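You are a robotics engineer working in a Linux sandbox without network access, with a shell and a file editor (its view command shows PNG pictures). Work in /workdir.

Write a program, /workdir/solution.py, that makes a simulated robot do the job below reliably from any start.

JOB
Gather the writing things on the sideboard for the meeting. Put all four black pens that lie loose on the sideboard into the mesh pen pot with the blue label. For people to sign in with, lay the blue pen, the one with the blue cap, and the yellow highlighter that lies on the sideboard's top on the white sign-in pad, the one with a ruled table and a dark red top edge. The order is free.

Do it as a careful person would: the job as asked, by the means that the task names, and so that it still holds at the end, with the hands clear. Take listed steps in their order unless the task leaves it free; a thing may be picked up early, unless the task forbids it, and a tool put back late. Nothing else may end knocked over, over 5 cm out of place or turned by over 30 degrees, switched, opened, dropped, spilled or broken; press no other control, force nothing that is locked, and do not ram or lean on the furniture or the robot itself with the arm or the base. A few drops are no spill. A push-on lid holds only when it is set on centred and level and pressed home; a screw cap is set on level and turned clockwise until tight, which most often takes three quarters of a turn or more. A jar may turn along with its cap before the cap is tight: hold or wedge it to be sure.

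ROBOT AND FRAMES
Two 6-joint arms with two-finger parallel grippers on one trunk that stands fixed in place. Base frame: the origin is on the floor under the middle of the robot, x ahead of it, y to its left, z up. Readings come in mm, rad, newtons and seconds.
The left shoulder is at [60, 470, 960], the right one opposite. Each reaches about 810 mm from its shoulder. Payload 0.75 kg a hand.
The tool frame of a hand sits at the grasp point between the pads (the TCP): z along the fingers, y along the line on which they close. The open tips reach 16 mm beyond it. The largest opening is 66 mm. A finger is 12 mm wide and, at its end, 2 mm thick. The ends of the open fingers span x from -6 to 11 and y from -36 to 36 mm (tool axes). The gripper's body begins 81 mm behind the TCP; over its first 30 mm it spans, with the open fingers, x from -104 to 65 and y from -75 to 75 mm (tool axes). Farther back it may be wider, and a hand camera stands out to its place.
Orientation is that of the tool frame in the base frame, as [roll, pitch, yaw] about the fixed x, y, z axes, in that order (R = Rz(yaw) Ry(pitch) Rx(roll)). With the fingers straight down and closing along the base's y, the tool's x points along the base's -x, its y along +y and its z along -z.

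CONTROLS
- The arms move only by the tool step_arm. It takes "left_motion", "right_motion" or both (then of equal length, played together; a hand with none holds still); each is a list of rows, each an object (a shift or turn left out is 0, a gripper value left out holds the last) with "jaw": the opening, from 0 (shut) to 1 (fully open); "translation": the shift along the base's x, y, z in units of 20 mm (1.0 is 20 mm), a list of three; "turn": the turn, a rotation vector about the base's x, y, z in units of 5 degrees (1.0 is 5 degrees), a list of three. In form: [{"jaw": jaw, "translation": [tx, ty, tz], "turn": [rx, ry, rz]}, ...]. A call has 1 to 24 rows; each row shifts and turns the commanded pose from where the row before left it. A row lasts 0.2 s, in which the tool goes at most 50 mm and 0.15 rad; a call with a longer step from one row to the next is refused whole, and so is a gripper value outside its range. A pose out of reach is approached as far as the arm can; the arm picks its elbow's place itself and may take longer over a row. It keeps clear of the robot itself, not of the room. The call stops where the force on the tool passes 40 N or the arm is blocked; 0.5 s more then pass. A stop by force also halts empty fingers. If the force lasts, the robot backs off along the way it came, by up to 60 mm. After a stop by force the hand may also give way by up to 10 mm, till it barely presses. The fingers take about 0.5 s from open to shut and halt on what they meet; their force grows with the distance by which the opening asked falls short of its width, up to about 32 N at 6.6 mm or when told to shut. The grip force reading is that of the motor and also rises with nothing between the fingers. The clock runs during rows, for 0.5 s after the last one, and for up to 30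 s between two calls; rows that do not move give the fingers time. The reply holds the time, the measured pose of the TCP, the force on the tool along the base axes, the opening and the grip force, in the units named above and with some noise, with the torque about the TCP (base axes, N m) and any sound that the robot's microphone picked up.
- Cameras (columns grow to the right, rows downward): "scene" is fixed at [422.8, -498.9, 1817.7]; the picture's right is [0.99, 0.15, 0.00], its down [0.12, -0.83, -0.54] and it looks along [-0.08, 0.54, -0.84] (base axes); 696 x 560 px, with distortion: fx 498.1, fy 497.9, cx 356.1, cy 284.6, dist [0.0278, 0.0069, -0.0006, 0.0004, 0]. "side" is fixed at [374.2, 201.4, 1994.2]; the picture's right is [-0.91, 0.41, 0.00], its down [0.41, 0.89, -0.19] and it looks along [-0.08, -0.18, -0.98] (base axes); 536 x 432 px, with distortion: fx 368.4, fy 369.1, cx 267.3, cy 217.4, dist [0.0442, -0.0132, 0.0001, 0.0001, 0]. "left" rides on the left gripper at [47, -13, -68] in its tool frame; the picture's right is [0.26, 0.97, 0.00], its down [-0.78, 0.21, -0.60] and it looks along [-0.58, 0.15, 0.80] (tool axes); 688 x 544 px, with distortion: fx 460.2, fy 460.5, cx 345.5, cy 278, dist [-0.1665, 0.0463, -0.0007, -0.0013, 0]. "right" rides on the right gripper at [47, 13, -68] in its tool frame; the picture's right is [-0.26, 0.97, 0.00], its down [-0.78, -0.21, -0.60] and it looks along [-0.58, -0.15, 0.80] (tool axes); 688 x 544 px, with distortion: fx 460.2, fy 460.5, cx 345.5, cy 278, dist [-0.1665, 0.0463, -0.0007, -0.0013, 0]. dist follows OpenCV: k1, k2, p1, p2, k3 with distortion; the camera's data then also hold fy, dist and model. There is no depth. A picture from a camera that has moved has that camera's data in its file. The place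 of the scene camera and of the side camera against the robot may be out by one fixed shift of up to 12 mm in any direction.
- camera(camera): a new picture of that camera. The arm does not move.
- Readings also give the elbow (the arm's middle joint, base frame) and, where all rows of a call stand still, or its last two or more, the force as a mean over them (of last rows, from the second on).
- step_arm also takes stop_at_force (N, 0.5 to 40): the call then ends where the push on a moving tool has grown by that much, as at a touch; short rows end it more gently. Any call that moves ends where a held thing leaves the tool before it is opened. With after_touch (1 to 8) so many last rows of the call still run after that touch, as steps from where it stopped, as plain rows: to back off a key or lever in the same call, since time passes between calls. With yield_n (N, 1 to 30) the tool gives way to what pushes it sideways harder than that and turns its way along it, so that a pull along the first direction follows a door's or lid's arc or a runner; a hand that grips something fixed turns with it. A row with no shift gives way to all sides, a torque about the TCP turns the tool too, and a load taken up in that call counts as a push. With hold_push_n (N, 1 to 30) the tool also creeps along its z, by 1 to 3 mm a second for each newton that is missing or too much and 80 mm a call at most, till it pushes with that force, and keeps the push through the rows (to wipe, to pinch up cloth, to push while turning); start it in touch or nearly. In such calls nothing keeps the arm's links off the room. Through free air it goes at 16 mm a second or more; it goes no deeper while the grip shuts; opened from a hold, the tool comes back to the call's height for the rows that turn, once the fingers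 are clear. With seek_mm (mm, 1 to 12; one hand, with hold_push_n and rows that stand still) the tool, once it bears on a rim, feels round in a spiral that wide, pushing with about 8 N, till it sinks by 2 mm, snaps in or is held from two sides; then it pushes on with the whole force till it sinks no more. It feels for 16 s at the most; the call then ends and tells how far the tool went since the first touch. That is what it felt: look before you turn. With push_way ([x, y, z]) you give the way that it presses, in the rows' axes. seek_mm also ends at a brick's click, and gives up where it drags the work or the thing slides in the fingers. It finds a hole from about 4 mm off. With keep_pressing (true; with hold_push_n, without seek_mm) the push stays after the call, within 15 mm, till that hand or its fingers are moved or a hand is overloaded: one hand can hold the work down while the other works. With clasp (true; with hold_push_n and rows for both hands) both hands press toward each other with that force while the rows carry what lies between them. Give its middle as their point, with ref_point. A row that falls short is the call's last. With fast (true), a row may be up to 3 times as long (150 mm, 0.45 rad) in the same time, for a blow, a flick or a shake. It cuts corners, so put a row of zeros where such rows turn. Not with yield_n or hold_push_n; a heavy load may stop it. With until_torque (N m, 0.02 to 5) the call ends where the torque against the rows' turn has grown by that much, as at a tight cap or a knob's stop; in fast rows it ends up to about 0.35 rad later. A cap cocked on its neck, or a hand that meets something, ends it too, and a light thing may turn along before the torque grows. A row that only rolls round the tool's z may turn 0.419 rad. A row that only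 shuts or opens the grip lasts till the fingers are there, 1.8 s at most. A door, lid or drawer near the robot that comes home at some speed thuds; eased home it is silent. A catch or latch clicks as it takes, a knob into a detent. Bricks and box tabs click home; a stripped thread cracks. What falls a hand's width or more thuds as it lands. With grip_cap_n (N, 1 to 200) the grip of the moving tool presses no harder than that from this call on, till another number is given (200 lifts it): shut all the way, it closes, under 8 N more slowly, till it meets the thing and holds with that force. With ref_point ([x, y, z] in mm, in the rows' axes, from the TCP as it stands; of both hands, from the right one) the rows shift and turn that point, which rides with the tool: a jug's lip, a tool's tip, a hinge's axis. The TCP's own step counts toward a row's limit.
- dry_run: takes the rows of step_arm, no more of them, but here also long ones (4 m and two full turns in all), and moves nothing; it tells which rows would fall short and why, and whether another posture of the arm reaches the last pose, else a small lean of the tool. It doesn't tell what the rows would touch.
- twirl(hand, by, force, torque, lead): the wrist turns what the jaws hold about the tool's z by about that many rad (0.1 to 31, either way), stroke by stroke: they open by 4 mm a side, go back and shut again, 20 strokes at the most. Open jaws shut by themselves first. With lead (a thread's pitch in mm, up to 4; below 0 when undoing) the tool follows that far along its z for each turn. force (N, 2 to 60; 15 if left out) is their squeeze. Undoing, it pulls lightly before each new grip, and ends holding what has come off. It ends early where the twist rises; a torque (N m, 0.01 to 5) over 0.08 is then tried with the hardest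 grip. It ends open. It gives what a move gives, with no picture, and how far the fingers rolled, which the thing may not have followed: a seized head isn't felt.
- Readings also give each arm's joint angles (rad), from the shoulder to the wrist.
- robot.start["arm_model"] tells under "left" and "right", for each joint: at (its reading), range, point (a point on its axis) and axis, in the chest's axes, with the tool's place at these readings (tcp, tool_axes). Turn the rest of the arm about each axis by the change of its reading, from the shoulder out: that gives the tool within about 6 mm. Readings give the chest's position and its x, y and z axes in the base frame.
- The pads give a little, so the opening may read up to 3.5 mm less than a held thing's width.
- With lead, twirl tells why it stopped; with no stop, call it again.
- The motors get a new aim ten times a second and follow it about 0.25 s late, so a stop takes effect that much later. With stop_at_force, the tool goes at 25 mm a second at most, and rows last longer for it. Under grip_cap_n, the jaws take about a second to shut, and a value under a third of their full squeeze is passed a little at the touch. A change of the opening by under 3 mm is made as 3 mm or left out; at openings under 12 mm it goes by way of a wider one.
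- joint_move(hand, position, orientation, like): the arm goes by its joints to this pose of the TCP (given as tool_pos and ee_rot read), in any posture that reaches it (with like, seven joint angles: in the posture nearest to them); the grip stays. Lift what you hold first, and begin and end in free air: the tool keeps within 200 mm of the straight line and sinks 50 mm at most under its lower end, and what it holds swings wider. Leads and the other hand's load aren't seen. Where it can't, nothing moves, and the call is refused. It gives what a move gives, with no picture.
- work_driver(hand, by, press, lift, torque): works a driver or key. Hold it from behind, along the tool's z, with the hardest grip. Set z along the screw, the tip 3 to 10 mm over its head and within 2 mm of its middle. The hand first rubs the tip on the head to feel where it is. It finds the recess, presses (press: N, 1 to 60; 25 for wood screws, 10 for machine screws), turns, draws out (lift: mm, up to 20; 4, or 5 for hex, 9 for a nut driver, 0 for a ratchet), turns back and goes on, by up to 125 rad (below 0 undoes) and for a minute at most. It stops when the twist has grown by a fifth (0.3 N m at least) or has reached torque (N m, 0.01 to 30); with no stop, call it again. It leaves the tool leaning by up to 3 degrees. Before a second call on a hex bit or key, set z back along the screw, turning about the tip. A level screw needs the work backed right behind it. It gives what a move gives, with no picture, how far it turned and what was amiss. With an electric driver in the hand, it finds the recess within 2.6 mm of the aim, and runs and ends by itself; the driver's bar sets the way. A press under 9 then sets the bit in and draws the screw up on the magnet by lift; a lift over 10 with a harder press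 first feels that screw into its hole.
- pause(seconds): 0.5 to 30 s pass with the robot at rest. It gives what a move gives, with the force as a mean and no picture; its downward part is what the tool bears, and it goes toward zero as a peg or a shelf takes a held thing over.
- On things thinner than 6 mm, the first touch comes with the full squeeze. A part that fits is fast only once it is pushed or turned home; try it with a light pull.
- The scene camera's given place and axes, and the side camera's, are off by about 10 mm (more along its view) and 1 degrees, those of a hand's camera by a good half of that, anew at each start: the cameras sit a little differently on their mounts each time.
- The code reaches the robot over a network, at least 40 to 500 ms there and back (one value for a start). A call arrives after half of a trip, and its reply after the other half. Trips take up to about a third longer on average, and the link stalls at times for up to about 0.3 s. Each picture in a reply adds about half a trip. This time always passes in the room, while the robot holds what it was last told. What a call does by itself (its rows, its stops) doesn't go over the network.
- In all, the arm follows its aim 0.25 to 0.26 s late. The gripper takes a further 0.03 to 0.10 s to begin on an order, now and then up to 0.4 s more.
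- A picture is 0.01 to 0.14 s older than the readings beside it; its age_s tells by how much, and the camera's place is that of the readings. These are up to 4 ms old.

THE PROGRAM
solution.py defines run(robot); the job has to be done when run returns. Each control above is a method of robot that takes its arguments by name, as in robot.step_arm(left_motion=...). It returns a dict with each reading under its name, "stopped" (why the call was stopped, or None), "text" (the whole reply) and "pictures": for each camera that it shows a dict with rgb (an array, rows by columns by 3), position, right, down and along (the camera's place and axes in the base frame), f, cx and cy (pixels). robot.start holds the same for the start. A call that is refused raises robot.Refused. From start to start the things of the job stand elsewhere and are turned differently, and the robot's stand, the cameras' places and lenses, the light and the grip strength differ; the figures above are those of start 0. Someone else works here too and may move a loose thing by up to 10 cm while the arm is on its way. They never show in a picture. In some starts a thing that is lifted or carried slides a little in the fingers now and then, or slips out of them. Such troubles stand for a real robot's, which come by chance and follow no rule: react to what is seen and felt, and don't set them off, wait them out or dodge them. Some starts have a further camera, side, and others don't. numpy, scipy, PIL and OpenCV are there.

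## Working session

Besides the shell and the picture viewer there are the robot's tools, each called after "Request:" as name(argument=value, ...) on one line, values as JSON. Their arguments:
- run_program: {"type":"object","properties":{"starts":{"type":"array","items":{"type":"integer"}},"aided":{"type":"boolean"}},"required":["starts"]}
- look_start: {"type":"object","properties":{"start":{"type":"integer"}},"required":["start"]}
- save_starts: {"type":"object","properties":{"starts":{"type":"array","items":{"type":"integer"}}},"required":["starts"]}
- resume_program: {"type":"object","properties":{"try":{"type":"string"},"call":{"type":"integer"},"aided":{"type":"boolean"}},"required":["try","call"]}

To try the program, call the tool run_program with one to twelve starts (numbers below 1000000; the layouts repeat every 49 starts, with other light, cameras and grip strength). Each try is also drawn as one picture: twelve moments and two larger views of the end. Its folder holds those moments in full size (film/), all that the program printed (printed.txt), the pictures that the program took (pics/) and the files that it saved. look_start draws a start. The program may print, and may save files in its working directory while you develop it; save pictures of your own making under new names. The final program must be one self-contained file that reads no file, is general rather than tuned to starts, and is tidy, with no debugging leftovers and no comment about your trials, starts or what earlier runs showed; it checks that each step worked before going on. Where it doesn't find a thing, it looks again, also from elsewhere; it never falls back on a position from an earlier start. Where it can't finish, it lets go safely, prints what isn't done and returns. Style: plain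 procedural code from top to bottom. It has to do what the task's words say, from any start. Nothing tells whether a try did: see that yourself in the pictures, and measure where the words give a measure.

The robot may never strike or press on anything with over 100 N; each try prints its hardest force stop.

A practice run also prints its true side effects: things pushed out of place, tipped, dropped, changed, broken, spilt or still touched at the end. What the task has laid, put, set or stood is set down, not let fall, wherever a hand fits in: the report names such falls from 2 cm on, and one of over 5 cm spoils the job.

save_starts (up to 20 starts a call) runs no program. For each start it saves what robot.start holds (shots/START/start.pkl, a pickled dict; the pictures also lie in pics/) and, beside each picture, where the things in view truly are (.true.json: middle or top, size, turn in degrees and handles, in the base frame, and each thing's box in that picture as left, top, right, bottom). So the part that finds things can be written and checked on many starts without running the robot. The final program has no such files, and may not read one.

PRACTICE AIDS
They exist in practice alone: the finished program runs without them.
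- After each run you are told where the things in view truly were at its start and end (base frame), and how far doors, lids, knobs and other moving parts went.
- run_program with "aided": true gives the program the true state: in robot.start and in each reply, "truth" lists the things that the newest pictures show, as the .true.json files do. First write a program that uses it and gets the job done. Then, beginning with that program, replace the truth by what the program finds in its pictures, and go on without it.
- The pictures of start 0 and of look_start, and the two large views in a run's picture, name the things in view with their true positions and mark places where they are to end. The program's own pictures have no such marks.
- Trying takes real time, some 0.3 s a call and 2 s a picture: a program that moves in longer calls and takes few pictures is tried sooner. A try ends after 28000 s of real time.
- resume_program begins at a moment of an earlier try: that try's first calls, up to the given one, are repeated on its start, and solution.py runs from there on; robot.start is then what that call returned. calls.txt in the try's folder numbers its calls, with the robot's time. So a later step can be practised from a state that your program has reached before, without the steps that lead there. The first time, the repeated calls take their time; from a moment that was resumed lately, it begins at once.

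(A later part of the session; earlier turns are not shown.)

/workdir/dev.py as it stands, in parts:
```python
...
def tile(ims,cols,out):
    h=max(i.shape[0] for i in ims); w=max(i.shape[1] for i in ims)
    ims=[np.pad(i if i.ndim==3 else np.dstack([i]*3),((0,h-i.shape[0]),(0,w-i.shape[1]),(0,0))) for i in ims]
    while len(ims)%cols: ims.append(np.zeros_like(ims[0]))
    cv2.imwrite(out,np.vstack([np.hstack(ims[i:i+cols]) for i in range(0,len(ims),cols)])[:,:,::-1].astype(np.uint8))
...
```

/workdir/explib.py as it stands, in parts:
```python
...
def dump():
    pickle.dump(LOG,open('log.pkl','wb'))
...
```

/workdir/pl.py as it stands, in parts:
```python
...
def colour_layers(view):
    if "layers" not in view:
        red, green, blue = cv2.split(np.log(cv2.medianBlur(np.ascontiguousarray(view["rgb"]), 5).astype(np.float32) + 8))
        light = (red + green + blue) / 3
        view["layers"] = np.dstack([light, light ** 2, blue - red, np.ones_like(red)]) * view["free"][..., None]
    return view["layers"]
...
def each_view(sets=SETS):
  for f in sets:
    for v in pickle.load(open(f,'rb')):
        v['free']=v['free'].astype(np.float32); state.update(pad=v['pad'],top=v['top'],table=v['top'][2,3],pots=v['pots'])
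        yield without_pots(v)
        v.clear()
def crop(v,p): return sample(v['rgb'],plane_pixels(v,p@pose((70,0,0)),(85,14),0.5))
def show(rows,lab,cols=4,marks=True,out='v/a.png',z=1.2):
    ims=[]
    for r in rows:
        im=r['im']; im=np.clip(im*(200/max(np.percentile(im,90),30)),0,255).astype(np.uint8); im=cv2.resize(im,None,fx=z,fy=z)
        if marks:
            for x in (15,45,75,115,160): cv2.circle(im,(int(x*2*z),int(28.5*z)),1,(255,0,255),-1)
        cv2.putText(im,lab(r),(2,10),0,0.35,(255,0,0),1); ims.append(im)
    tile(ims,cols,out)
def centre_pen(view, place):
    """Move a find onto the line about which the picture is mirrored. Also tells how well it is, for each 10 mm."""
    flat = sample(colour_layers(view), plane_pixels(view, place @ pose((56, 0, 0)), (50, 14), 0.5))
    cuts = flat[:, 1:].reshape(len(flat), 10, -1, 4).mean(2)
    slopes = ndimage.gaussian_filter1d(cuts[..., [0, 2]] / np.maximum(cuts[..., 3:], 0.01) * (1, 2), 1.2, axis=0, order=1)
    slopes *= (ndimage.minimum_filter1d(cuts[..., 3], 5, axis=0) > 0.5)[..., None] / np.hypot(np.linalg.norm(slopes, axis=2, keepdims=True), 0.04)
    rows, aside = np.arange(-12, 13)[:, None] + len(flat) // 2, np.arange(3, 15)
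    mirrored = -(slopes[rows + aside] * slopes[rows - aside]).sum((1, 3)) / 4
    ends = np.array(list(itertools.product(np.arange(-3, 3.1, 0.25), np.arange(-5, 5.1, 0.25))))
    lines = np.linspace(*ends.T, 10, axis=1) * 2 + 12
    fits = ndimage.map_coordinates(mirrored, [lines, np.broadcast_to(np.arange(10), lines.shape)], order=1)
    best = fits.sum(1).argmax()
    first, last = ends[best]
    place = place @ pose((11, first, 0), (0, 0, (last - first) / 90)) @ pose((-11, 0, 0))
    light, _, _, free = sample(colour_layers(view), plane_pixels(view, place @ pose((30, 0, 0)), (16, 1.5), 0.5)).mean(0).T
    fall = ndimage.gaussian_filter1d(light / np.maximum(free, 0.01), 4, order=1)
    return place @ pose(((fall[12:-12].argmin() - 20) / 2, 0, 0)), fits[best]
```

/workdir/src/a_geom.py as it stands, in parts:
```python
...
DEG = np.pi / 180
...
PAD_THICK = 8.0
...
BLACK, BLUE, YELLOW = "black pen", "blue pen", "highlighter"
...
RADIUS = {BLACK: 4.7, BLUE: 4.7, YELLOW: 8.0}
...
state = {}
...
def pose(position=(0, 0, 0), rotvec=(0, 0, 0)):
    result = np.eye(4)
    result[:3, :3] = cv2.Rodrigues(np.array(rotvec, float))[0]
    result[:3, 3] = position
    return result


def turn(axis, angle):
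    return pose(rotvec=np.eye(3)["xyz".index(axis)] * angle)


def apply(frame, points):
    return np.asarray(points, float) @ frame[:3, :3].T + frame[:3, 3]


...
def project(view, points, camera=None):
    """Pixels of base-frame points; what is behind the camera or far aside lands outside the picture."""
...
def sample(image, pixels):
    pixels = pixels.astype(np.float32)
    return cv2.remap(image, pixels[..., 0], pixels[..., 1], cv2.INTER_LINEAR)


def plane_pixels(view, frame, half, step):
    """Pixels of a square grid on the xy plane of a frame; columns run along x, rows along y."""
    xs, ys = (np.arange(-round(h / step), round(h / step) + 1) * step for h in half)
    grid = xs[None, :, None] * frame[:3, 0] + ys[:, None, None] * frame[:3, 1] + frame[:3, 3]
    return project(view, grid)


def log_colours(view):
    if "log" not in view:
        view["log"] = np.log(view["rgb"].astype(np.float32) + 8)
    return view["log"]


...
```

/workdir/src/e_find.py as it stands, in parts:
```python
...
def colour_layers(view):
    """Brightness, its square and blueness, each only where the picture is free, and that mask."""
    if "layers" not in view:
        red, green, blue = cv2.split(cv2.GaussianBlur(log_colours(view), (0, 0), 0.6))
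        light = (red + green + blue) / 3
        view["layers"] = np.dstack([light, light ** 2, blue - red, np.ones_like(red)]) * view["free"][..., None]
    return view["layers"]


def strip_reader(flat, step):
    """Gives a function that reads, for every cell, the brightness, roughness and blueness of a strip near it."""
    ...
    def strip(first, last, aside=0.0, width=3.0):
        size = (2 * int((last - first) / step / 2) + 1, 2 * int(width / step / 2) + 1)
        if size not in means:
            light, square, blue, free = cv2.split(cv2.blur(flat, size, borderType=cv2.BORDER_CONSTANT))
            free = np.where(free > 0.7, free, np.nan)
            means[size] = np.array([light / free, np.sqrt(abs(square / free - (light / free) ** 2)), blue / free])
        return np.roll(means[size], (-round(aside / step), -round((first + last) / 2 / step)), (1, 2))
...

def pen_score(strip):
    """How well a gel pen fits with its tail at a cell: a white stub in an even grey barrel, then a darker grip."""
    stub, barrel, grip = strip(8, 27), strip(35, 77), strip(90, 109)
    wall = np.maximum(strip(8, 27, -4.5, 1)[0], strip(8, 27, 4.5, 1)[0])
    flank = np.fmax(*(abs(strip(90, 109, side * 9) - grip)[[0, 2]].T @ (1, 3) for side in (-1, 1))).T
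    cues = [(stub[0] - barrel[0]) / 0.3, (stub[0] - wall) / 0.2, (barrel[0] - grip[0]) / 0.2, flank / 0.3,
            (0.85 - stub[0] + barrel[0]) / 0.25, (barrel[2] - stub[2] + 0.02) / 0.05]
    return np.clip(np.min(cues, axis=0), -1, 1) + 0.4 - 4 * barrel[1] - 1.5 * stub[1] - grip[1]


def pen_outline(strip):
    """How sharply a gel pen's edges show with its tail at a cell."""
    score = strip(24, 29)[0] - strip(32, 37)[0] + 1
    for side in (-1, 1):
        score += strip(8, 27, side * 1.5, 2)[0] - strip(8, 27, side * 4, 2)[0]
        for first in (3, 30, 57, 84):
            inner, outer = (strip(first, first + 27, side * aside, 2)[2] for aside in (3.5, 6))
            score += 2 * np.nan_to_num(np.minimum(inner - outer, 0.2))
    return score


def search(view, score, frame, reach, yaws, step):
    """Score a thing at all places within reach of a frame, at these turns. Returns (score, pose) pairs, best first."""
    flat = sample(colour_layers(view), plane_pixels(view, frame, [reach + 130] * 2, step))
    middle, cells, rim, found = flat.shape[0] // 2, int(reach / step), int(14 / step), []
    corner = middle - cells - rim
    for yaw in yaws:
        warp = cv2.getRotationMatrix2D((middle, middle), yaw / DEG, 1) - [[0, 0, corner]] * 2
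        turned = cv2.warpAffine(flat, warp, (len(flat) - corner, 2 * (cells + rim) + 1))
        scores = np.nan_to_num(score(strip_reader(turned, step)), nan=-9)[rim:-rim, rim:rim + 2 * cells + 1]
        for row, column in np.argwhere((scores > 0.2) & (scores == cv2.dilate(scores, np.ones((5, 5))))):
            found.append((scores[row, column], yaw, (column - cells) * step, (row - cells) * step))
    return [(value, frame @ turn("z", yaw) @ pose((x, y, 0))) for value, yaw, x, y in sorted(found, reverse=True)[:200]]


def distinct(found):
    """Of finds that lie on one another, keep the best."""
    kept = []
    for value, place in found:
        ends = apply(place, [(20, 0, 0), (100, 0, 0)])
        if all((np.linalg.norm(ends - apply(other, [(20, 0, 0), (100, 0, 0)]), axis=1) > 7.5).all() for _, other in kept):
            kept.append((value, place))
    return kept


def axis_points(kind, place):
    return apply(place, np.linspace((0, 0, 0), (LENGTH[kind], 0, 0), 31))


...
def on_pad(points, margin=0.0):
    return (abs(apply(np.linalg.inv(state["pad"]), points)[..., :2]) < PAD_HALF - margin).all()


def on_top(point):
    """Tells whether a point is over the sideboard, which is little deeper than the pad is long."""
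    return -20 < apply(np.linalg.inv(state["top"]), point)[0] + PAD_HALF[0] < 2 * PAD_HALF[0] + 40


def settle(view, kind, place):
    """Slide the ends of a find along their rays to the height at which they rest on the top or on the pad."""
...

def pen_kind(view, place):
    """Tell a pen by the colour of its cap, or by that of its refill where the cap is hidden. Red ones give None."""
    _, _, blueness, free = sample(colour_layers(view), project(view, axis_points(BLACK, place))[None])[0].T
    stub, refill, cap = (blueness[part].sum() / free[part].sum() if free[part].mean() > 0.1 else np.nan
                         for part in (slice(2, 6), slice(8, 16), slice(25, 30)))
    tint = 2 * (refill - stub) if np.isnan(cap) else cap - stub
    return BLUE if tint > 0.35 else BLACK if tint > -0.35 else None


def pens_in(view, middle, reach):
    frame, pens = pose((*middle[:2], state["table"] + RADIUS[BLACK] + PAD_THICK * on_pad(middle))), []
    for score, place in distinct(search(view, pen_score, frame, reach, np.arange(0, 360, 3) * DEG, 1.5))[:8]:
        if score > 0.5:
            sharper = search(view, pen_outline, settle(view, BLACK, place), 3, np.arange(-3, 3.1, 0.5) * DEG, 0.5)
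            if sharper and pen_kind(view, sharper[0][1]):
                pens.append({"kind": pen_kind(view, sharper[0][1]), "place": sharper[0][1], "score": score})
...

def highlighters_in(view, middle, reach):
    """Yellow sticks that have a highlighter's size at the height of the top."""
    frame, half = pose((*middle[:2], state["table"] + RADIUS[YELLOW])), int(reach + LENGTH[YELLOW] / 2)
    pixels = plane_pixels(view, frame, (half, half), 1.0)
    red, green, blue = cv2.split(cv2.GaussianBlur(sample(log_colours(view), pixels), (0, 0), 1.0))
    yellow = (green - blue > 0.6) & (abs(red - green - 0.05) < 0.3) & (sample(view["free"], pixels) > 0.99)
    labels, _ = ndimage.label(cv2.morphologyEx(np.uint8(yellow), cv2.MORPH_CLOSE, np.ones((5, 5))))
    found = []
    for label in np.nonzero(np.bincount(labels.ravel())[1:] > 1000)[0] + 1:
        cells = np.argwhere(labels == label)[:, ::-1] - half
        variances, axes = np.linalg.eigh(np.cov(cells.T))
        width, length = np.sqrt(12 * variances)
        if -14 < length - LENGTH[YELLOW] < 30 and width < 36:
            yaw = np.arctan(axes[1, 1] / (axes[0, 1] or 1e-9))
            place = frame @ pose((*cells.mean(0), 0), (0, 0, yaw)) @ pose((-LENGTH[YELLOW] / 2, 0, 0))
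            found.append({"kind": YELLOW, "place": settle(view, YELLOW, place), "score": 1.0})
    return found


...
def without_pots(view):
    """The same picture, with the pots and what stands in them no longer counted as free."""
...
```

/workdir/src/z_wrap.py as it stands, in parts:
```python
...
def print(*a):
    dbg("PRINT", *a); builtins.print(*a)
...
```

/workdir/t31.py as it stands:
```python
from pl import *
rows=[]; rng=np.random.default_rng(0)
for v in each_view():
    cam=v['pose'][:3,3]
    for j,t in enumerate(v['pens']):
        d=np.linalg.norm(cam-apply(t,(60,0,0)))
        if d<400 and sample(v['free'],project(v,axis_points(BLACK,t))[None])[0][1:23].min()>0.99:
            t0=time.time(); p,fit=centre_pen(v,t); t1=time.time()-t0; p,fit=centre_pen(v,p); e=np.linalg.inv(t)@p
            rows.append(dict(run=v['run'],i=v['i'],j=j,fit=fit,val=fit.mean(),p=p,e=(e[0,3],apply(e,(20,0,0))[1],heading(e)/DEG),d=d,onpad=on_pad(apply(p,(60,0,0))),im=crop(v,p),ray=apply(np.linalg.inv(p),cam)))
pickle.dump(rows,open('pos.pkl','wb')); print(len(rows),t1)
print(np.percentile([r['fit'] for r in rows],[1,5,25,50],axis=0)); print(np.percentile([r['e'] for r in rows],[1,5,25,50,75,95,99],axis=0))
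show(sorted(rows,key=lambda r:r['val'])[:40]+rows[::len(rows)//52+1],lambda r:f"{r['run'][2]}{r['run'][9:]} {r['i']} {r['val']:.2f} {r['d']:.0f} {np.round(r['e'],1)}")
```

View /workdir/v/a.png

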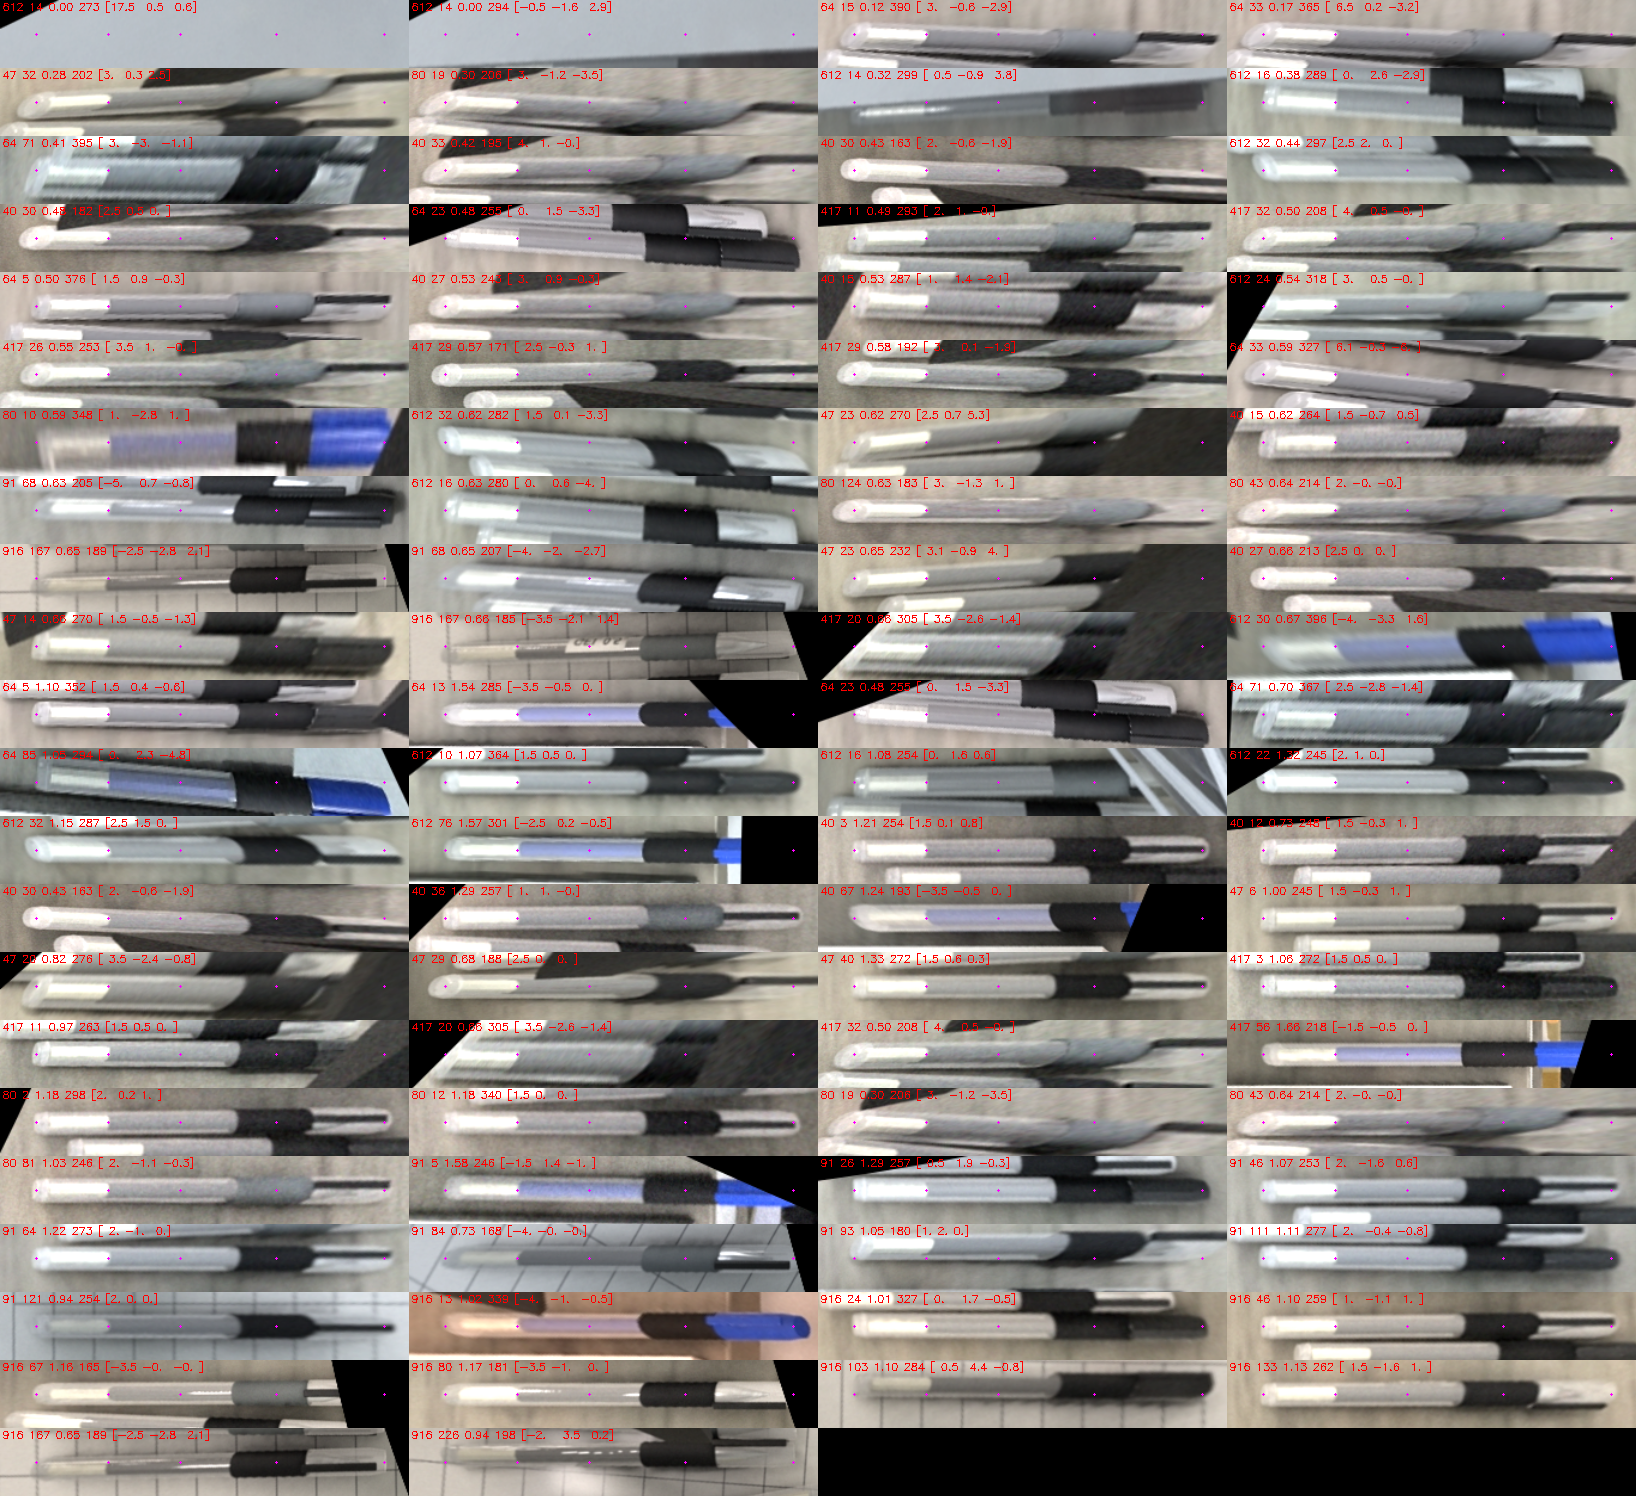

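```bash
cd /workdir; sed -i 's|mirrored = -(slopes\[rows + aside\] \* slopes\[rows - aside\]).sum((1, 3)) / 4|mirrored = np.maximum(-(slopes[rows + aside] * slopes[rows - aside]).sum(3), -0.1).sum(1) / 4|' pl.py; python t31.py; cat > t29.py <<'EOF'
from pl import *
STR={'stub':(9,26),'refill':(35,52),'rest':(55,74),'grip':(95,105),'wl':(9,26,4.5,1),'wr':(9,26,-4.5,1),'rwl':(35,52,4.5,1),'rwr':(35,52,-4.5,1),
 'rfl':(35,52,7.5),'rfr':(35,52,-7.5),'sfl':(9,26,7.5),'sfr':(9,26,-7.5),'gfl':(95,105,9),'gfr':(95,105,-9),'gl':(95,105,3,1),'gr':(95,105,-3,1),'tail':(-12,-3),'cap':(122,140),'s2':(22,27),'r2':(33,38),'bfl':(55,76,7.5),'bfr':(55,76,-7.5),'s1':(8,13),'t1':(-6,-1)}
def lenient(strip):
    stub,refill,grip=strip(9,26),strip(35,52),strip(95,107)
    wall=np.maximum(strip(9,26,-4.5,1)[0],strip(9,26,4.5,1)[0]); side=np.minimum(strip(35,52,-7.5)[0],strip(35,52,7.5)[0])
    flank=np.fmax(*(abs(strip(95,107,s*9)-grip)[[0,2]].T@(1,3) for s in (-1,1))).T
    cues=[(stub[0]-refill[0])/0.2,np.maximum(stub[0]-wall,side-refill[0])/0.15,(refill[0]-grip[0]+0.05)/0.15,flank/0.2,(1.1-stub[0]+refill[0])/0.2]
    return np.clip(np.min(cues,axis=0),-1,1)+0.4-2*(refill[1]+stub[1]+grip[1]+strip(35,74)[1]/2)+0.5*(stub[0]-wall).clip(0,0.3)
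def feats(v,p):
    flat=sample(colour_layers(v),plane_pixels(v,p@pose((70,0,0)),(90,15),0.75)); out={}
    for k,a in STR.items():
        first,last,aside,w=(a+(0,3)[len(a)-2:]) 
        r=lambda y:int(round(y/0.75+20)); c=lambda x:int(round((x-70)/0.75+120))
        l,sq,b,fr=flat[r(aside-w/2):r(aside+w/2)+1,c(first):c(last)+1].mean((0,1))
        out[k]=np.array([l/fr,np.sqrt(abs(sq/fr-(l/fr)**2)),b/fr]) if fr>0.5 else np.full(3,np.nan)
    return out
rows=[]
for v in each_view(sys.argv[1:]):
    cam=v['pose'][:3,3]; ray=v['pose'][:3,:3]@np.array([0,-0.05,1])
    if ray[2]>-0.3: continue
    mid=cam+ray*(state['table']-cam[2])/ray[2]
    if np.linalg.norm(mid-cam)>450: continue
    fr=pose((*mid[:2],state['table']+7))
    found=search(v,lenient,fr,200,np.arange(0,360,3)*DEG,1.5); got=set()
    for rank,(val,p) in enumerate(found):
        if not on_top(apply(p,(70,0,0))): continue
        p,fit=centre_pen(v,settle(v,BLACK,p)); lab=0; jj=-1
        for j,t in enumerate(v['pens']):
            e=apply(np.linalg.inv(t),apply(p,[(20,0,0),(100,0,0)]))-[(20,0,0),(100,0,0)]
            if (abs(e[:,:2])<(9,5)).all(): lab=1; got.add(j); jj=j
            elif (abs(e[:,:2])<(25,8)).all(1).any() and lab==0 and e[1,0]>-50: lab=3
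        if fit.mean()>0.15 or lab==1:
          rows.append(dict(run=v['run'],i=v['i'],lab=lab,j=jj,val=val,rank=rank,p=p,fit=fit,ray=apply(np.linalg.inv(p)@pose(),cam)-(60,0,0),d=np.linalg.norm(cam-apply(p,(60,0,0))),onpad=on_pad(apply(p,(60,0,0))),f=feats(v,p),
            im=crop(v,p)))
    for j,t in enumerate(v['pens']):
        if j not in got and sample(v['free'],project(v,axis_points(BLACK,t))[None])[0][1:23].min()>0.99 and np.linalg.norm(t[:2,3]-mid[:2])<195:
            rows.append(dict(run=v['run'],i=v['i'],lab=2,j=j,val=0,p=t,fit=np.zeros(10),ray=apply(np.linalg.inv(t),cam)-(60,0,0),d=np.linalg.norm(cam-apply(t,(60,0,0))),onpad=on_pad(apply(t,(60,0,0))),f=feats(v,t),im=crop(v,t)))
pickle.dump(rows,open('rows_'+sys.argv[1],'wb'))
print([sum(r['lab']==k for r in rows) for k in (0,1,2,3)])
EOF
export OMP_NUM_THREADS=1; (time python t29.py set_old.pkl) 2>&1 | grep -v "^$\|user\|sys" & python t29.py set_008_start0.pkl set_009_start1.pkl set_009_start16.pkl; wait
```

```text
319 0.0027751922607421875
[[-0.07  0.02  0.   -0.01 -0.   -0.01 -0.06 -0.05 -0.11 -0.03]
 [ 0.39  0.43  0.3   0.14  0.23  0.27  0.25  0.23  0.17  0.16]
 [ 1.04  1.17  0.81  0.79  0.74  0.75  0.77  0.72  0.87  0.71]
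 [ 1.54  1.64  1.14  1.02  0.98  0.97  0.99  1.06  1.18  1.16]]
[[-5.   -3.04 -4.75]
 [-4.   -2.08 -2.26]
 [-1.5  -0.66 -0.48]
 [ 1.5   0.    0.  ]
 [ 2.    0.79  0.48]
 [ 3.5   3.72  1.45]
 [ 6.    4.6   4.72]]
[6743, 664, 0, 2219]
[8614, 659, 9, 2007]
real	5m23.000s
```

```bash
cd /workdir; cat > t30.py <<'EOF'
from pl import *
R=pickle.load(open('rows_set_old.pkl','rb'))+pickle.load(open('rows_set_008_start0.pkl','rb'))
def rel(r): return r['d']<380 and abs(r['ray'][1])/r['ray'][2]<1.0 and abs(r['ray'][0])/r['ray'][2]<2.2
G={}
for r in R:
    if r['lab']==1 and rel(r): G.setdefault((r['run'],r['i'],r['j']),[]).append(r)
P=[max(g,key=lambda r:r['fit'].mean()) for g in G.values()]; N=[r for r in R if r['lab']==0 and r['d']<450]
print(len(P),len(N),[(r['run'],r['i']) for r in R if r['lab']==2 and rel(r)])
def pool(rows):
    f={k:np.array([r['f'][k] for r in rows]).T for k in rows[0]['f']}; fit=np.array([r['fit'] for r in rows]).T
    for a,b,n in (('wl','wr','w'),('rwl','rwr','rw'),('rfl','rfr','rf'),('sfl','sfr','sf'),('gfl','gfr','gf'),('gl','gr','ge'),('bfl','bfr','bf')):
        f[n+'_max']=np.fmax(f[a],f[b]); f[n+'_min']=np.fmin(f[a],f[b]); del f[a],f[b]
    out={'fit':fit.mean(0),'fit_stub':fit[:2].mean(0),'fit_refill':fit[3:5].mean(0),'fit_bar':fit[3:8].mean(0),'fit_grip':fit[8:].mean(0),'fit_low':np.sort(fit,0)[:5].mean(0),'fit_rear':fit[3:].mean(0)}
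    for k in f: out['-rough '+k]=-f[k][1]
    for a in ('stub','refill','grip','rest','s2','s1','r2'):
        for b in f:
            if a!=b:
                for c,n in ((0,'L'),(2,'B')): out[f'{n} {a}-{b}']=f[a][c]-f[b][c]; out[f'{n} {b}-{a}']=f[b][c]-f[a][c]
    return out
if __name__=='__main__':
    p,n=pool(P),pool(N); alive=np.ones(len(N),bool); pal=np.ones(len(P),bool)
    for it in range(9):
        res=[]
        for k in p:
            lo,med=np.nanpercentile(p[k],(1.5,50)); th=lo-0.15*(med-lo)
            res.append(((n[k][alive]<th).sum(),k,th,med,(p[k][pal]<th).sum()))
        res.sort(key=lambda x:-x[0]/(1+0.1*x[4]))
        print(alive.sum(),pal.sum(),[(int(c),k,round(float(t),2),round(float(m),2),int(l)) for c,k,t,m,l in res[:4]])
        _,k,th,_,_=res[0]; alive&=~(n[k]<th); pal&=~(p[k]<th)
        if it==5: keep=alive.copy()
    show([r for r,a in zip(P,pal) if not a]+[r for r,a in zip(N,keep) if a][:70],lambda r:f"{r['lab']} {r['run'][2]}{r['run'][9:]} {r['i']} {r['fit'].mean():.2f} {r['d']:.0f}")
EOF
python t30.py
```

```text
284 12748 [('004_start0', 6), ('004_start0', 27), ('004_start0', 30), ('004_start0', 30), ('004_start7', 29), ('004_start17', 29)]
12748 284 [(11041, 'B rest-w_max', 0.0, 0.07, 0), (10904, 'B rest-s2', 0.01, 0.07, 0), (10865, 'B rest-stub', 0.01, 0.07, 0), (10645, 'B rest-s1', 0.01, 0.07, 0)]
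1707 284 [(1326, 'fit_stub', 0.18, 1.5, 2), (1235, 'B r2-rf_max', -0.02, 0.08, 2), (967, 'B grip-rf_max', -0.0, 0.11, 0), (1004, 'B r2-gf_max', -0.07, 0.05, 1)]
381 282 [(223, 'B refill-gf_max', -0.06, 0.05, 0), (220, 'L s2-ge_min', 0.43, 1.67, 0), (208, 'B s1-bf_max', -0.08, 0.0, 0), (223, 'B r2-gf_max', -0.07, 0.05, 1)]
158 282 [(106, 'L s2-ge_min', 0.43, 1.67, 0), (101, 'B grip-sf_max', 0.02, 0.11, 0), (101, 'L s1-ge_min', 0.39, 1.67, 0), (100, 'L stub-ge_min', 0.41, 1.67, 0)]
52 282 [(39, 'B ge_max-s2', 0.04, 0.1, 1), (38, 'B refill-s2', 0.01, 0.07, 1), (33, 'B grip-sf_max', 0.02, 0.11, 0), (32, 'B r2-stub', 0.0, 0.07, 0)]
13 281 [(8, 'B stub-bf_max', -0.08, 0.0, 1), (7, 'B stub-rf_max', -0.07, 0.01, 0), (8, 'B refill-sf_max', -0.0, 0.08, 2), (7, 'B refill-stub', 0.01, 0.07, 1)]
5 280 [(5, 'B refill-stub', 0.01, 0.07, 1), (5, 'B refill-s2', 0.01, 0.07, 1), (4, 'B r2-stub', 0.0, 0.07, 0), (4, 'B rest-s2', 0.01, 0.07, 0)]
0 279 [(0, 'fit', 0.33, 1.14, 0), (0, 'fit_stub', 0.18, 1.5, 0), (0, 'fit_refill', 0.2, 1.0, 2), (0, 'fit_bar', 0.15, 1.0, 0)]
0 279 [(0, 'fit', 0.33, 1.14, 0), (0, 'fit_stub', 0.18, 1.5, 0), (0, 'fit_refill', 0.2, 1.0, 2), (0, 'fit_bar', 0.15, 1.0, 0)]
```

View /workdir/v/a.png

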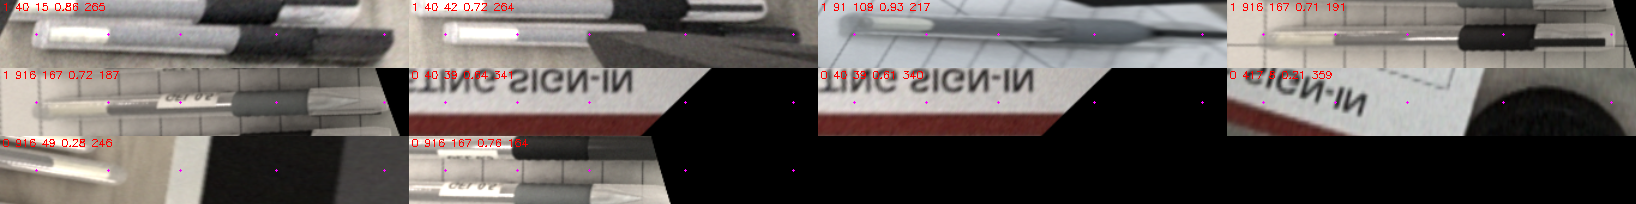

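```bash
cd /workdir; cat > t32.py <<'EOF'
from t30 import *
import re
P=[r for r in P if not (r['run'],r['i']) in (('004_start0',42),)]
p,n=pool(P),pool(N)
keys=[k for k in p if not re.search(r'\b(s1|s2|r2|t1|rw_|ge_|sf_|bf_|tail|cap)',k)]
def hinge(k,q):
    t=np.nanpercentile(p[k],q); s=np.nanpercentile(p[k],50)-np.nanpercentile(p[k],2)+1e-3
    return t,s,np.nan_to_num(np.clip((t-p[k])/s,0,9),nan=0.3),np.nan_to_num(np.clip((t-n[k])/s,0,9),nan=0.3)
H={(k,q):hinge(k,q) for k in keys for q in (10,40)}
wp=np.array([4.0 if r['onpad'] else 1.0 for r in P])*3
def fit(sel,w0=None,mp=None,mn=None):
    A=np.array([H[s][2] for s in sel]).T; B=np.array([H[s][3] for s in sel]).T; W=wp
    if mp is not None: A,B,W=A[mp],B[mn],wp[mp]
    def loss(w):
        a=A@w[1:]-w[0]+2; b=w[0]-B@w[1:]+2
        sa,sb=W/(1+np.exp(-a)),1/(1+np.exp(-np.clip(b,-50,50)))
        return (W*np.logaddexp(0,a)).sum()+np.logaddexp(0,b).sum()+0.15*(w[1:]**2).sum(), np.r_[-sa.sum()+sb.sum(),A.T@sa-B.T@sb+0.3*w[1:]]
    r=minimize(loss,np.r_[5,np.ones(len(sel))] if w0 is None else w0,jac=True,method='L-BFGS-B',bounds=[(0,None)]*(len(sel)+1),options={'maxiter':30})
    return r.fun,r.x
sel=[];w=np.array([5.0])
for it in range(10):
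    if sel:
        sn=np.array([H[s][3] for s in sel]).T@w[1:]-w[0]; mn=sn<12
    else: mn=np.arange(len(N))%5==0
    mp=np.ones(len(P),bool)
    best=min(((fit(sel+[s],np.r_[w,1],mp,mn)[0],s) for s in H if s not in sel))
    sel.append(best[1]); l,w=fit(sel,np.r_[w,1])
    sp=w[0]-np.array([H[s][2] for s in sel]).T@w[1:]; sn=w[0]-np.array([H[s][3] for s in sel]).T@w[1:]
    print(best[1],round(l,1),'pos',np.sort(sp)[:5],'neg',np.sort(sn)[::-1][:5],flush=True)
print(w[0])
for s,x in zip(sel,w[1:]): print(s,'t %.3f'%H[s][0],'per unit %.1f'%(x/H[s][1]),'full scale %.3f'%(w[0]*H[s][1]/max(x,1e-6)))
for run in sorted({r['run'] for r in P}):
    mp=np.array([r['run']!=run for r in P]); mn=np.array([r['run']!=run for r in N]); _,u=fit(sel,w,mp,mn)
    a=u[0]-np.array([H[s][2] for s in sel]).T@u[1:]; b=u[0]-np.array([H[s][3] for s in sel]).T@u[1:]
    print(run,np.sort(a[~mp])[:4],np.sort(b[~mn])[::-1][:4])
for r,s in zip(P+N,np.r_[sp,sn]): r['s']=s
show(sorted(P,key=lambda r:r['s'])[:20]+sorted(N,key=lambda r:-r['s'])[:20],lambda r:f"{r['lab']} {r['run'][2]}{r['run'][9:]} {r['i']} {r['s']:.1f} {r['d']:.0f}")
EOF
time python t32.py
```

```text
284 12748 [('004_start0', 6), ('004_start0', 27), ('004_start0', 30), ('004_start0', 30), ('004_start7', 29), ('004_start17', 29)]
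('fit', 10) 3948.4 pos [-12.26 -11.61 -11.61 -11.01 -10.48] neg [1.45 1.45 1.45 1.45 1.45]
('B refill-rf_max', 40) 1047.2 pos [-9.65 -8.9  -7.42 -7.08 -7.02] neg [8.96 8.96 8.96 8.96 8.96]
('B grip-stub', 10) 457.2 pos [-6.24 -4.14 -4.02 -3.95 -2.48] neg [4.9  4.56 4.18 3.32 3.21]
('L refill-grip', 40) 331.4 pos [-5.38 -3.74 -2.62 -2.45 -1.69] neg [4.89 4.85 2.97 2.85 2.12]
('fit_low', 40) 234.7 pos [-4.41 -2.92 -1.69 -0.86 -0.63] neg [8.97 8.93 2.62 1.97 1.83]
('B grip-gf_max', 40) 191.3 pos [-5.29 -2.72 -0.99 -0.29 -0.19] neg [5.32 5.3  2.08 0.97 0.89]
('B refill-stub', 10) 148.5 pos [-3.73 -1.03  1.23  1.35  1.93] neg [6.05 6.05 2.71 1.21 0.29]
('B refill-rest', 40) 124.1 pos [-2.59  0.39  2.05  2.09  2.26] neg [6.7  6.7  0.49 0.29 0.21]
('B grip-w_max', 10) 107.0 pos [-1.45  0.84  1.84  2.43  2.57] neg [ 1.7   1.07  0.78 -0.22 -0.59]
('B rest-w_min', 10) 97.2 pos [-0.33  1.03  2.18  2.36  3.15] neg [ 1.68  1.06  0.36  0.12 -0.18]
19.776616398452013
('fit', 10) t 0.756 per unit 9.1 full scale 2.167
('B refill-rf_max', 40) t 0.059 per unit 67.4 full scale 0.294
('B grip-stub', 10) t 0.065 per unit 34.9 full scale 0.566
('L refill-grip', 40) t 1.056 per unit 7.1 full scale 2.774
('fit_low', 40) t 0.791 per unit 8.7 full scale 2.269
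('B grip-gf_max', 40) t 0.049 per unit 59.0 full scale 0.335
('B refill-stub', 10) t 0.055 per unit 70.3 full scale 0.281
('B refill-rest', 40) t -0.000 per unit 171.3 full scale 0.115
('B grip-w_max', 10) t 0.049 per unit 96.4 full scale 0.205
('B rest-w_min', 10) t 0.054 per unit 53.6 full scale 0.369
004_start0 [0.49 8.2  9.31 9.69] [ 0.45  0.04 -1.74 -4.55]
004_start17 [-1.5   2.78  5.5   6.69] [-1.56 -2.68 -3.87 -4.76]
004_start7 [2.03 2.47 2.76 2.88] [ 2.63  0.12 -0.96 -4.  ]
006_start12 [10.6  11.6  11.71 13.08] [-2.55 -2.84 -3.01 -3.25]
006_start4 [2.1  6.38 7.52 8.66] [-4.12 -5.5  -5.92 -6.36]
008_start0 [ 3.51 12.73 13.18 13.53] [ 1.42  0.77 -1.26 -4.72]
009_start1 [1.41 1.78 2.68 4.17] [ 0.58 -0.84 -0.94 -1.19]
009_start16 [4.23 4.39 5.   5.48] [ 1.99  1.84 -1.31 -1.72]
real	0m8.932s
user	0m12.847s
sys	0m1.429s
```

View /workdir/v/a.png

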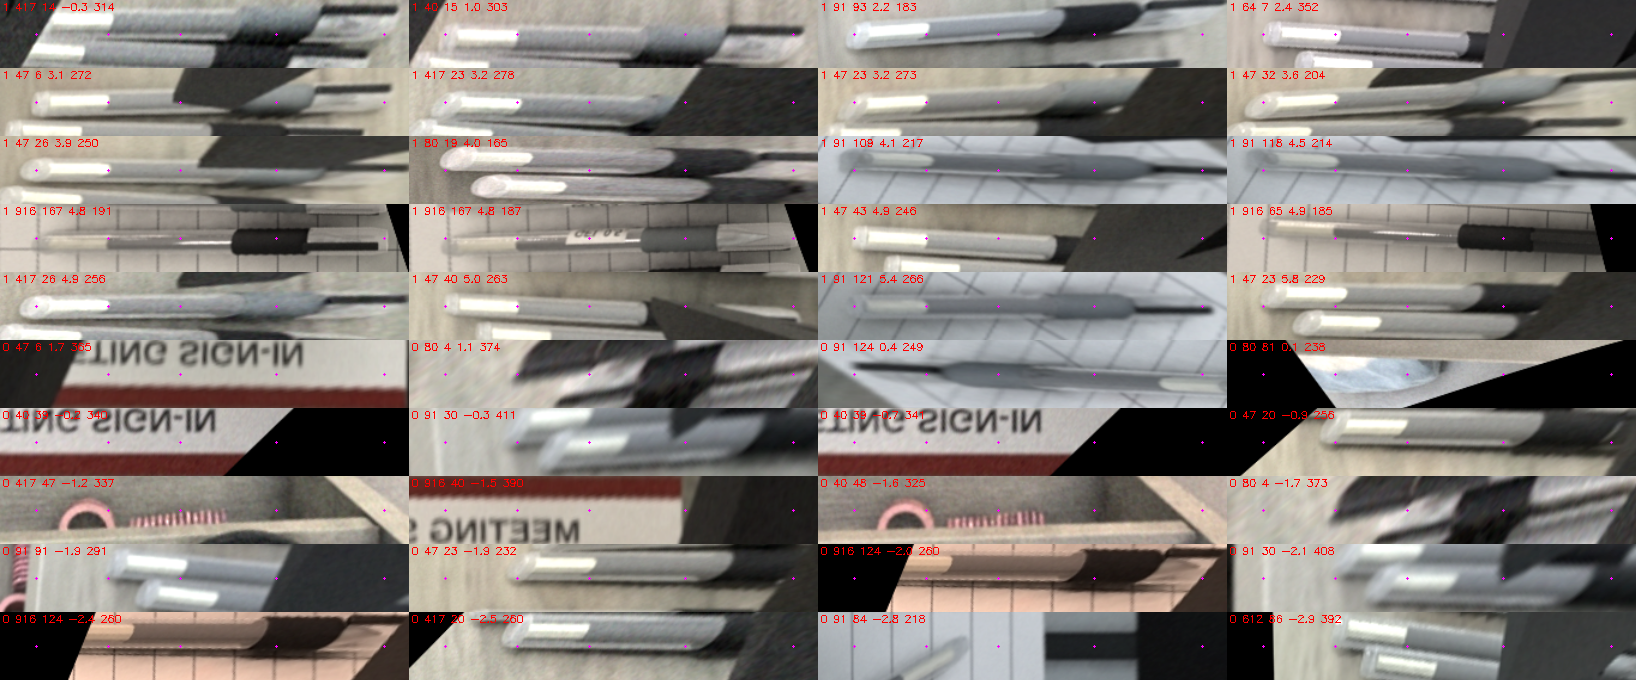

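```bash
cd /workdir; python - <<'EOF'
s=open('src/e_find.py').read()
a=s.index('def pen_score(strip)'); b=s.index('def distinct(found)')
s=s[:a]+'''def pen_score(strip):
    """How well a gel pen fits with its tail at a cell: a cream stub, a grey refill and a darker grip, both a bit blue."""
    stub, refill, barrel, grip = strip(9, 26), strip(35, 52), strip(55, 74), strip(95, 105)
    by_stub, by_refill, by_grip = (np.array([strip(first, last, side * aside, width) for side in (-1, 1)]) for
                                   first, last, aside, width in ((9, 26, 4.5, 1), (35, 52, 7.5, 3), (95, 105, 9, 3)))
    stands_out = np.maximum(stub[0] - np.fmax(*by_stub[:, 0]), np.fmin(*by_refill[:, 0]) - refill[0])
    # Each cue, with the value that it should reach and the shortfall that costs the whole score.
    cues = [(stub[0] - refill[0], 0.25, 0.3), (refill[0] - stub[0], -0.8, 0.5), (stands_out, 0.15, 0.3),
            (refill[0] - grip[0], 0.6, 2.5), (refill[2] - stub[2], 0.055, 0.2), (barrel[2] - stub[2], 0.05, 0.3),
            (grip[2] - stub[2], 0.065, 0.4), (refill[2] - np.fmax(*by_refill[:, 2]), 0.05, 0.35),
            (grip[2] - np.fmax(*by_grip[:, 2]), 0.05, 0.4), (-stub[1] - refill[1] - grip[1], 0.0, 1.5)]
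    return 1 - sum(np.maximum(wanted - cue, 0) / shortfall for cue, wanted, shortfall in cues)


def pen_candidates(view, frame, reach):
    """The poses within reach of a frame at which a pen fits better than next to them, best first."""
    step, rim, found = 1.5, 9, []
    flat = sample(colour_layers(view), plane_pixels(view, frame, [reach + 130] * 2, step))
    middle, cells = flat.shape[0] // 2, int(reach / step)
    corner = middle - cells - rim
    for yaw in range(0, 360, 3):
        warp = cv2.getRotationMatrix2D((middle, middle), yaw, 1) - [[0, 0, corner]] * 2
        turned = cv2.warpAffine(flat, warp, (len(flat) - corner, 2 * (cells + rim) + 1))
        scores = np.nan_to_num(pen_score(strip_reader(turned, step)))[rim:-rim, rim:rim + 2 * cells + 1]
        for row, column in np.argwhere((scores > 0.1) & (scores == cv2.dilate(scores, np.ones((5, 5))))):
            found.append((scores[row, column], yaw, (column - cells) * step, (row - cells) * step))
    return [frame @ turn("z", yaw * DEG) @ pose((x, y, 0)) for _, yaw, x, y in sorted(found, reverse=True)[:80]]


def centre_pen(view, place):
    """Move a pen's pose onto the line about which the picture is mirrored. Also tells how well, for each 10 mm."""
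    flat = sample(colour_layers(view), plane_pixels(view, place @ pose((56, 0, 0)), (50, 14), 0.5))
    cuts = flat[:, 1:].reshape(len(flat), 10, -1, 4).mean(2)
    slopes = ndimage.gaussian_filter1d(cuts[..., [0, 2]] / np.maximum(cuts[..., 3:], 0.01) * (1, 2), 1.2, axis=0, order=1)
    slopes *= (ndimage.minimum_filter1d(cuts[..., 3:], 5, axis=0) > 0.5) / np.hypot(np.linalg.norm(slopes, axis=2)[..., None], 0.04)
    rows, aside = np.arange(-12, 13)[:, None] + len(flat) // 2, np.arange(3, 15)
    mirrored = np.maximum(-(slopes[rows + aside] * slopes[rows - aside]).sum(3), -0.1).sum(1) / 4
    ends = np.array(list(itertools.product(np.arange(-2, 2.1, 0.25), np.arange(-3, 3.1, 0.25))))
    lines = np.linspace(*ends.T, 10, axis=1) * 2 + 12
    fits = ndimage.map_coordinates(mirrored, [lines, np.broadcast_to(np.arange(10), lines.shape)], order=1)
    best = fits.sum(1).argmax()
    first, last = ends[best]
    return place @ pose((11, first, 0), (0, 0, (last - first) / 90)) @ pose((-11, 0, 0)), fits[best]


def fit_pen(view, place):
    """Fit a pen's pose to its middle line and to the end of its stub, and score it there."""
    place, mirrored = centre_pen(view, settle(view, BLACK, place))
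    flat = sample(colour_layers(view), plane_pixels(view, place @ pose((55, 0, 0)), (65, 12), 0.5))
    light, _, _, free = flat[21:28].mean(0).T
    stub_end = 48 + ndimage.gaussian_filter1d(light / np.maximum(free, 0.01), 4, order=1)[68:93].argmin()
    score = np.nan_to_num(pen_score(strip_reader(flat, 0.5))[24, stub_end - 40]) - max(0, 0.8 - np.sort(mirrored)[:5].mean()) / 2.5
    # A slanting look meets the stub's skin before its axis.
    x, y, z = apply(np.linalg.inv(place), view["pose"][:3, 3]) - (30, 0, 0)
    return score, place @ pose((stub_end / 2 - 30 + 2.5 * x / np.hypot(y, z), 0, 0))


'''+s[b:]
a=s.index('def pen_kind'); b=s.index('def highlighters_in')
s=s[:a]+'''def pen_kind(view, place):
    """Tell a pen by the colour of its cap, or by that of its refill where the cap is hidden."""
    _, _, blueness, free = sample(colour_layers(view), project(view, axis_points(BLACK, place))[None])[0].T
    stub, refill, cap = (blueness[part].sum() / free[part].sum() if free[part].mean() > 0.1 else np.nan
                         for part in (slice(2, 6), slice(7, 11), slice(25, 30)))
    return BLUE if (2 * (refill - stub) if np.isnan(cap) else cap - stub) > 0.4 else BLACK


def pens_in(view, middle, reach):
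    frame = pose((*middle[:2], state["table"] + RADIUS[BLACK] + PAD_THICK * on_pad(middle)))
    fits = sorted((fit_pen(view, place) for place in pen_candidates(view, frame, reach)), key=lambda fit: -fit[0])
    return [{"kind": pen_kind(view, place), "place": place, "score": score} for score, place in distinct(fits) if score > 0.1]


'''+s[b:]
s=s.replace('''cv2.split(cv2.GaussianBlur(log_colours(view), (0, 0), 0.6))''','''cv2.split(np.log(cv2.medianBlur(view["rgb"], 5).astype(np.float32) + 8))''')
open('src/e_find.py','w').write(s)
EOF
cat > t33.py <<'EOF'
from dev import *
SETS=['set_old.pkl','set_008_start0.pkl','set_009_start1.pkl','set_009_start16.pkl']
def each_view(sets=SETS):
  for f in sets:
    for v in pickle.load(open(f,'rb')):
        v['free']=v['free'].astype(np.float32); state.update(pad=v['pad'],top=v['top'],table=v['top'][2,3],pots=v['pots'])
        yield without_pots(v)
        v.clear()
def crop(v,p): return sample(v['rgb'],plane_pixels(v,p@pose((70,0,0)),(85,14),0.5))
def show(rows,lab,cols=4,marks=True,out='v/a.png',z=1.2):
    ims=[]
    for r in rows:
        im=r['im']; im=np.clip(im*(200/max(np.percentile(im,90),30)),0,255).astype(np.uint8); im=cv2.resize(im,None,fx=z,fy=z)
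        if marks:
            for x in (15,45,75,115,160): cv2.circle(im,(int(x*2*z),int(28.5*z)),1,(255,0,255),-1)
        cv2.putText(im,lab(r),(2,10),0,0.35,(255,0,0),1); ims.append(im)
    tile(ims,cols,out)
if __name__=='__main__':
  rows=[]
  for v in each_view(sys.argv[1:]):
    cam=v['pose'][:3,3]; ray=v['pose'][:3,:3]@np.array([0,-0.05,1])
    if ray[2]>-0.3: continue
    mid=cam+ray*(state['table']-cam[2])/ray[2]
    if np.linalg.norm(mid-cam)>400: continue
    t0=time.time(); found=pens_in(v,mid,180); t1=time.time()-t0; got=set()
    def row(p,**k): return dict(run=v['run'],i=v['i'],p=p,ray=apply(np.linalg.inv(p),cam)-(60,0,0),d=np.linalg.norm(cam-apply(p,(60,0,0))),onpad=on_pad(apply(p,(60,0,0))),im=crop(v,p),
        vis=sample(v['free'],project(v,axis_points(BLACK,p))[None])[0][1:23].mean(),**k)
    for f in found:
        p=f['place']; lab=0; ee=None
        if not on_top(apply(p,(70,0,0))): continue
        for j,t in enumerate(v['pens']):
            e=apply(np.linalg.inv(t),apply(p,[(20,0,0),(100,0,0)]))-[(20,0,0),(100,0,0)]
            if (abs(e[:,:2])<(9,6)).all(): lab=1; got.add(j); ee=(e[0,0],e[0,1],e[1,1]-e[0,1])
        rows.append(row(p,lab=lab,s=f['score'],e=ee,kind=f['kind']))
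    for j,t in enumerate(v['pens']):
        if j not in got and sample(v['free'],project(v,axis_points(BLACK,t))[None])[0][1:23].min()>0.99 and np.linalg.norm(t[:2,3]-mid[:2])<175:
            rows.append(row(t,lab=2,s=0,e=None,kind=''))
  pickle.dump(rows,open('rows_'+sys.argv[1],'wb')); print(t1,[sum(r['lab']==k for r in rows) for k in (0,1,2)])
EOF
cat > t34.py <<'EOF'
from t33 import *
R=pickle.load(open('rows_set_old.pkl','rb'))+pickle.load(open('rows_set_008_start0.pkl','rb'))
def rel(r): return r['d']<380 and abs(r['ray'][1])/r['ray'][2]<1.0 and abs(r['ray'][0])/r['ray'][2]<2.2
P=sorted([r for r in R if r['lab'] and rel(r)],key=lambda r:r['s']); N=sorted([r for r in R if r['lab']==0],key=lambda r:-r['s'])
print(len(P),np.percentile([r['s'] for r in P],[1,5,10,25,50]),[round(r['s'],2) for r in N[:30]])
print(np.percentile([r['e'] for r in P if r['e']],[1,5,25,50,75,95,99],axis=0))
show(P[:40]+N[:32]+[r for r in P if r['kind']==BLUE][::3],lambda r:f"{r['lab']} {r['run'][2]}{r['run'][9:]} {r['i']} {r['s']:.2f} {r['d']:.0f} {r['kind']} v{r['vis']:.2f}")
EOF
export OMP_NUM_THREADS=1; python t33.py set_old.pkl & python t33.py set_008_start0.pkl set_009_start1.pkl set_009_start16.pkl; wait; python t34.py
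```

```text
1.5706558227539062 [104, 134, 3]
1.4460422992706299 [129, 117, 1]
231 [0.33 0.44 0.5  0.67 0.79] [np.float64(0.58), np.float64(0.57), np.float64(0.55), np.float64(0.55), np.float64(0.55), np.float64(0.55), np.float64(0.53), np.float64(0.53), np.float64(0.52), np.float64(0.52), np.float64(0.5), np.float64(0.49), np.float64(0.47), np.float64(0.46), np.float64(0.46), np.float64(0.46), np.float64(0.46), np.float64(0.45), np.float64(0.45), np.float64(0.45), np.float64(0.44), np.float64(0.43), np.float64(0.43), np.float64(0.42), np.float64(0.42), np.float64(0.4), np.float64(0.4), np.float64(0.39), np.float64(0.39), np.float64(0.38)]
[[-2.53 -2.88 -2.88]
 [-1.9  -2.11 -1.54]
 [-0.38 -0.98 -0.1 ]
 [ 0.38 -0.2   0.19]
 [ 0.79  0.46  0.89]
 [ 1.47  1.29  1.87]
 [ 2.25  1.79  4.98]]
```

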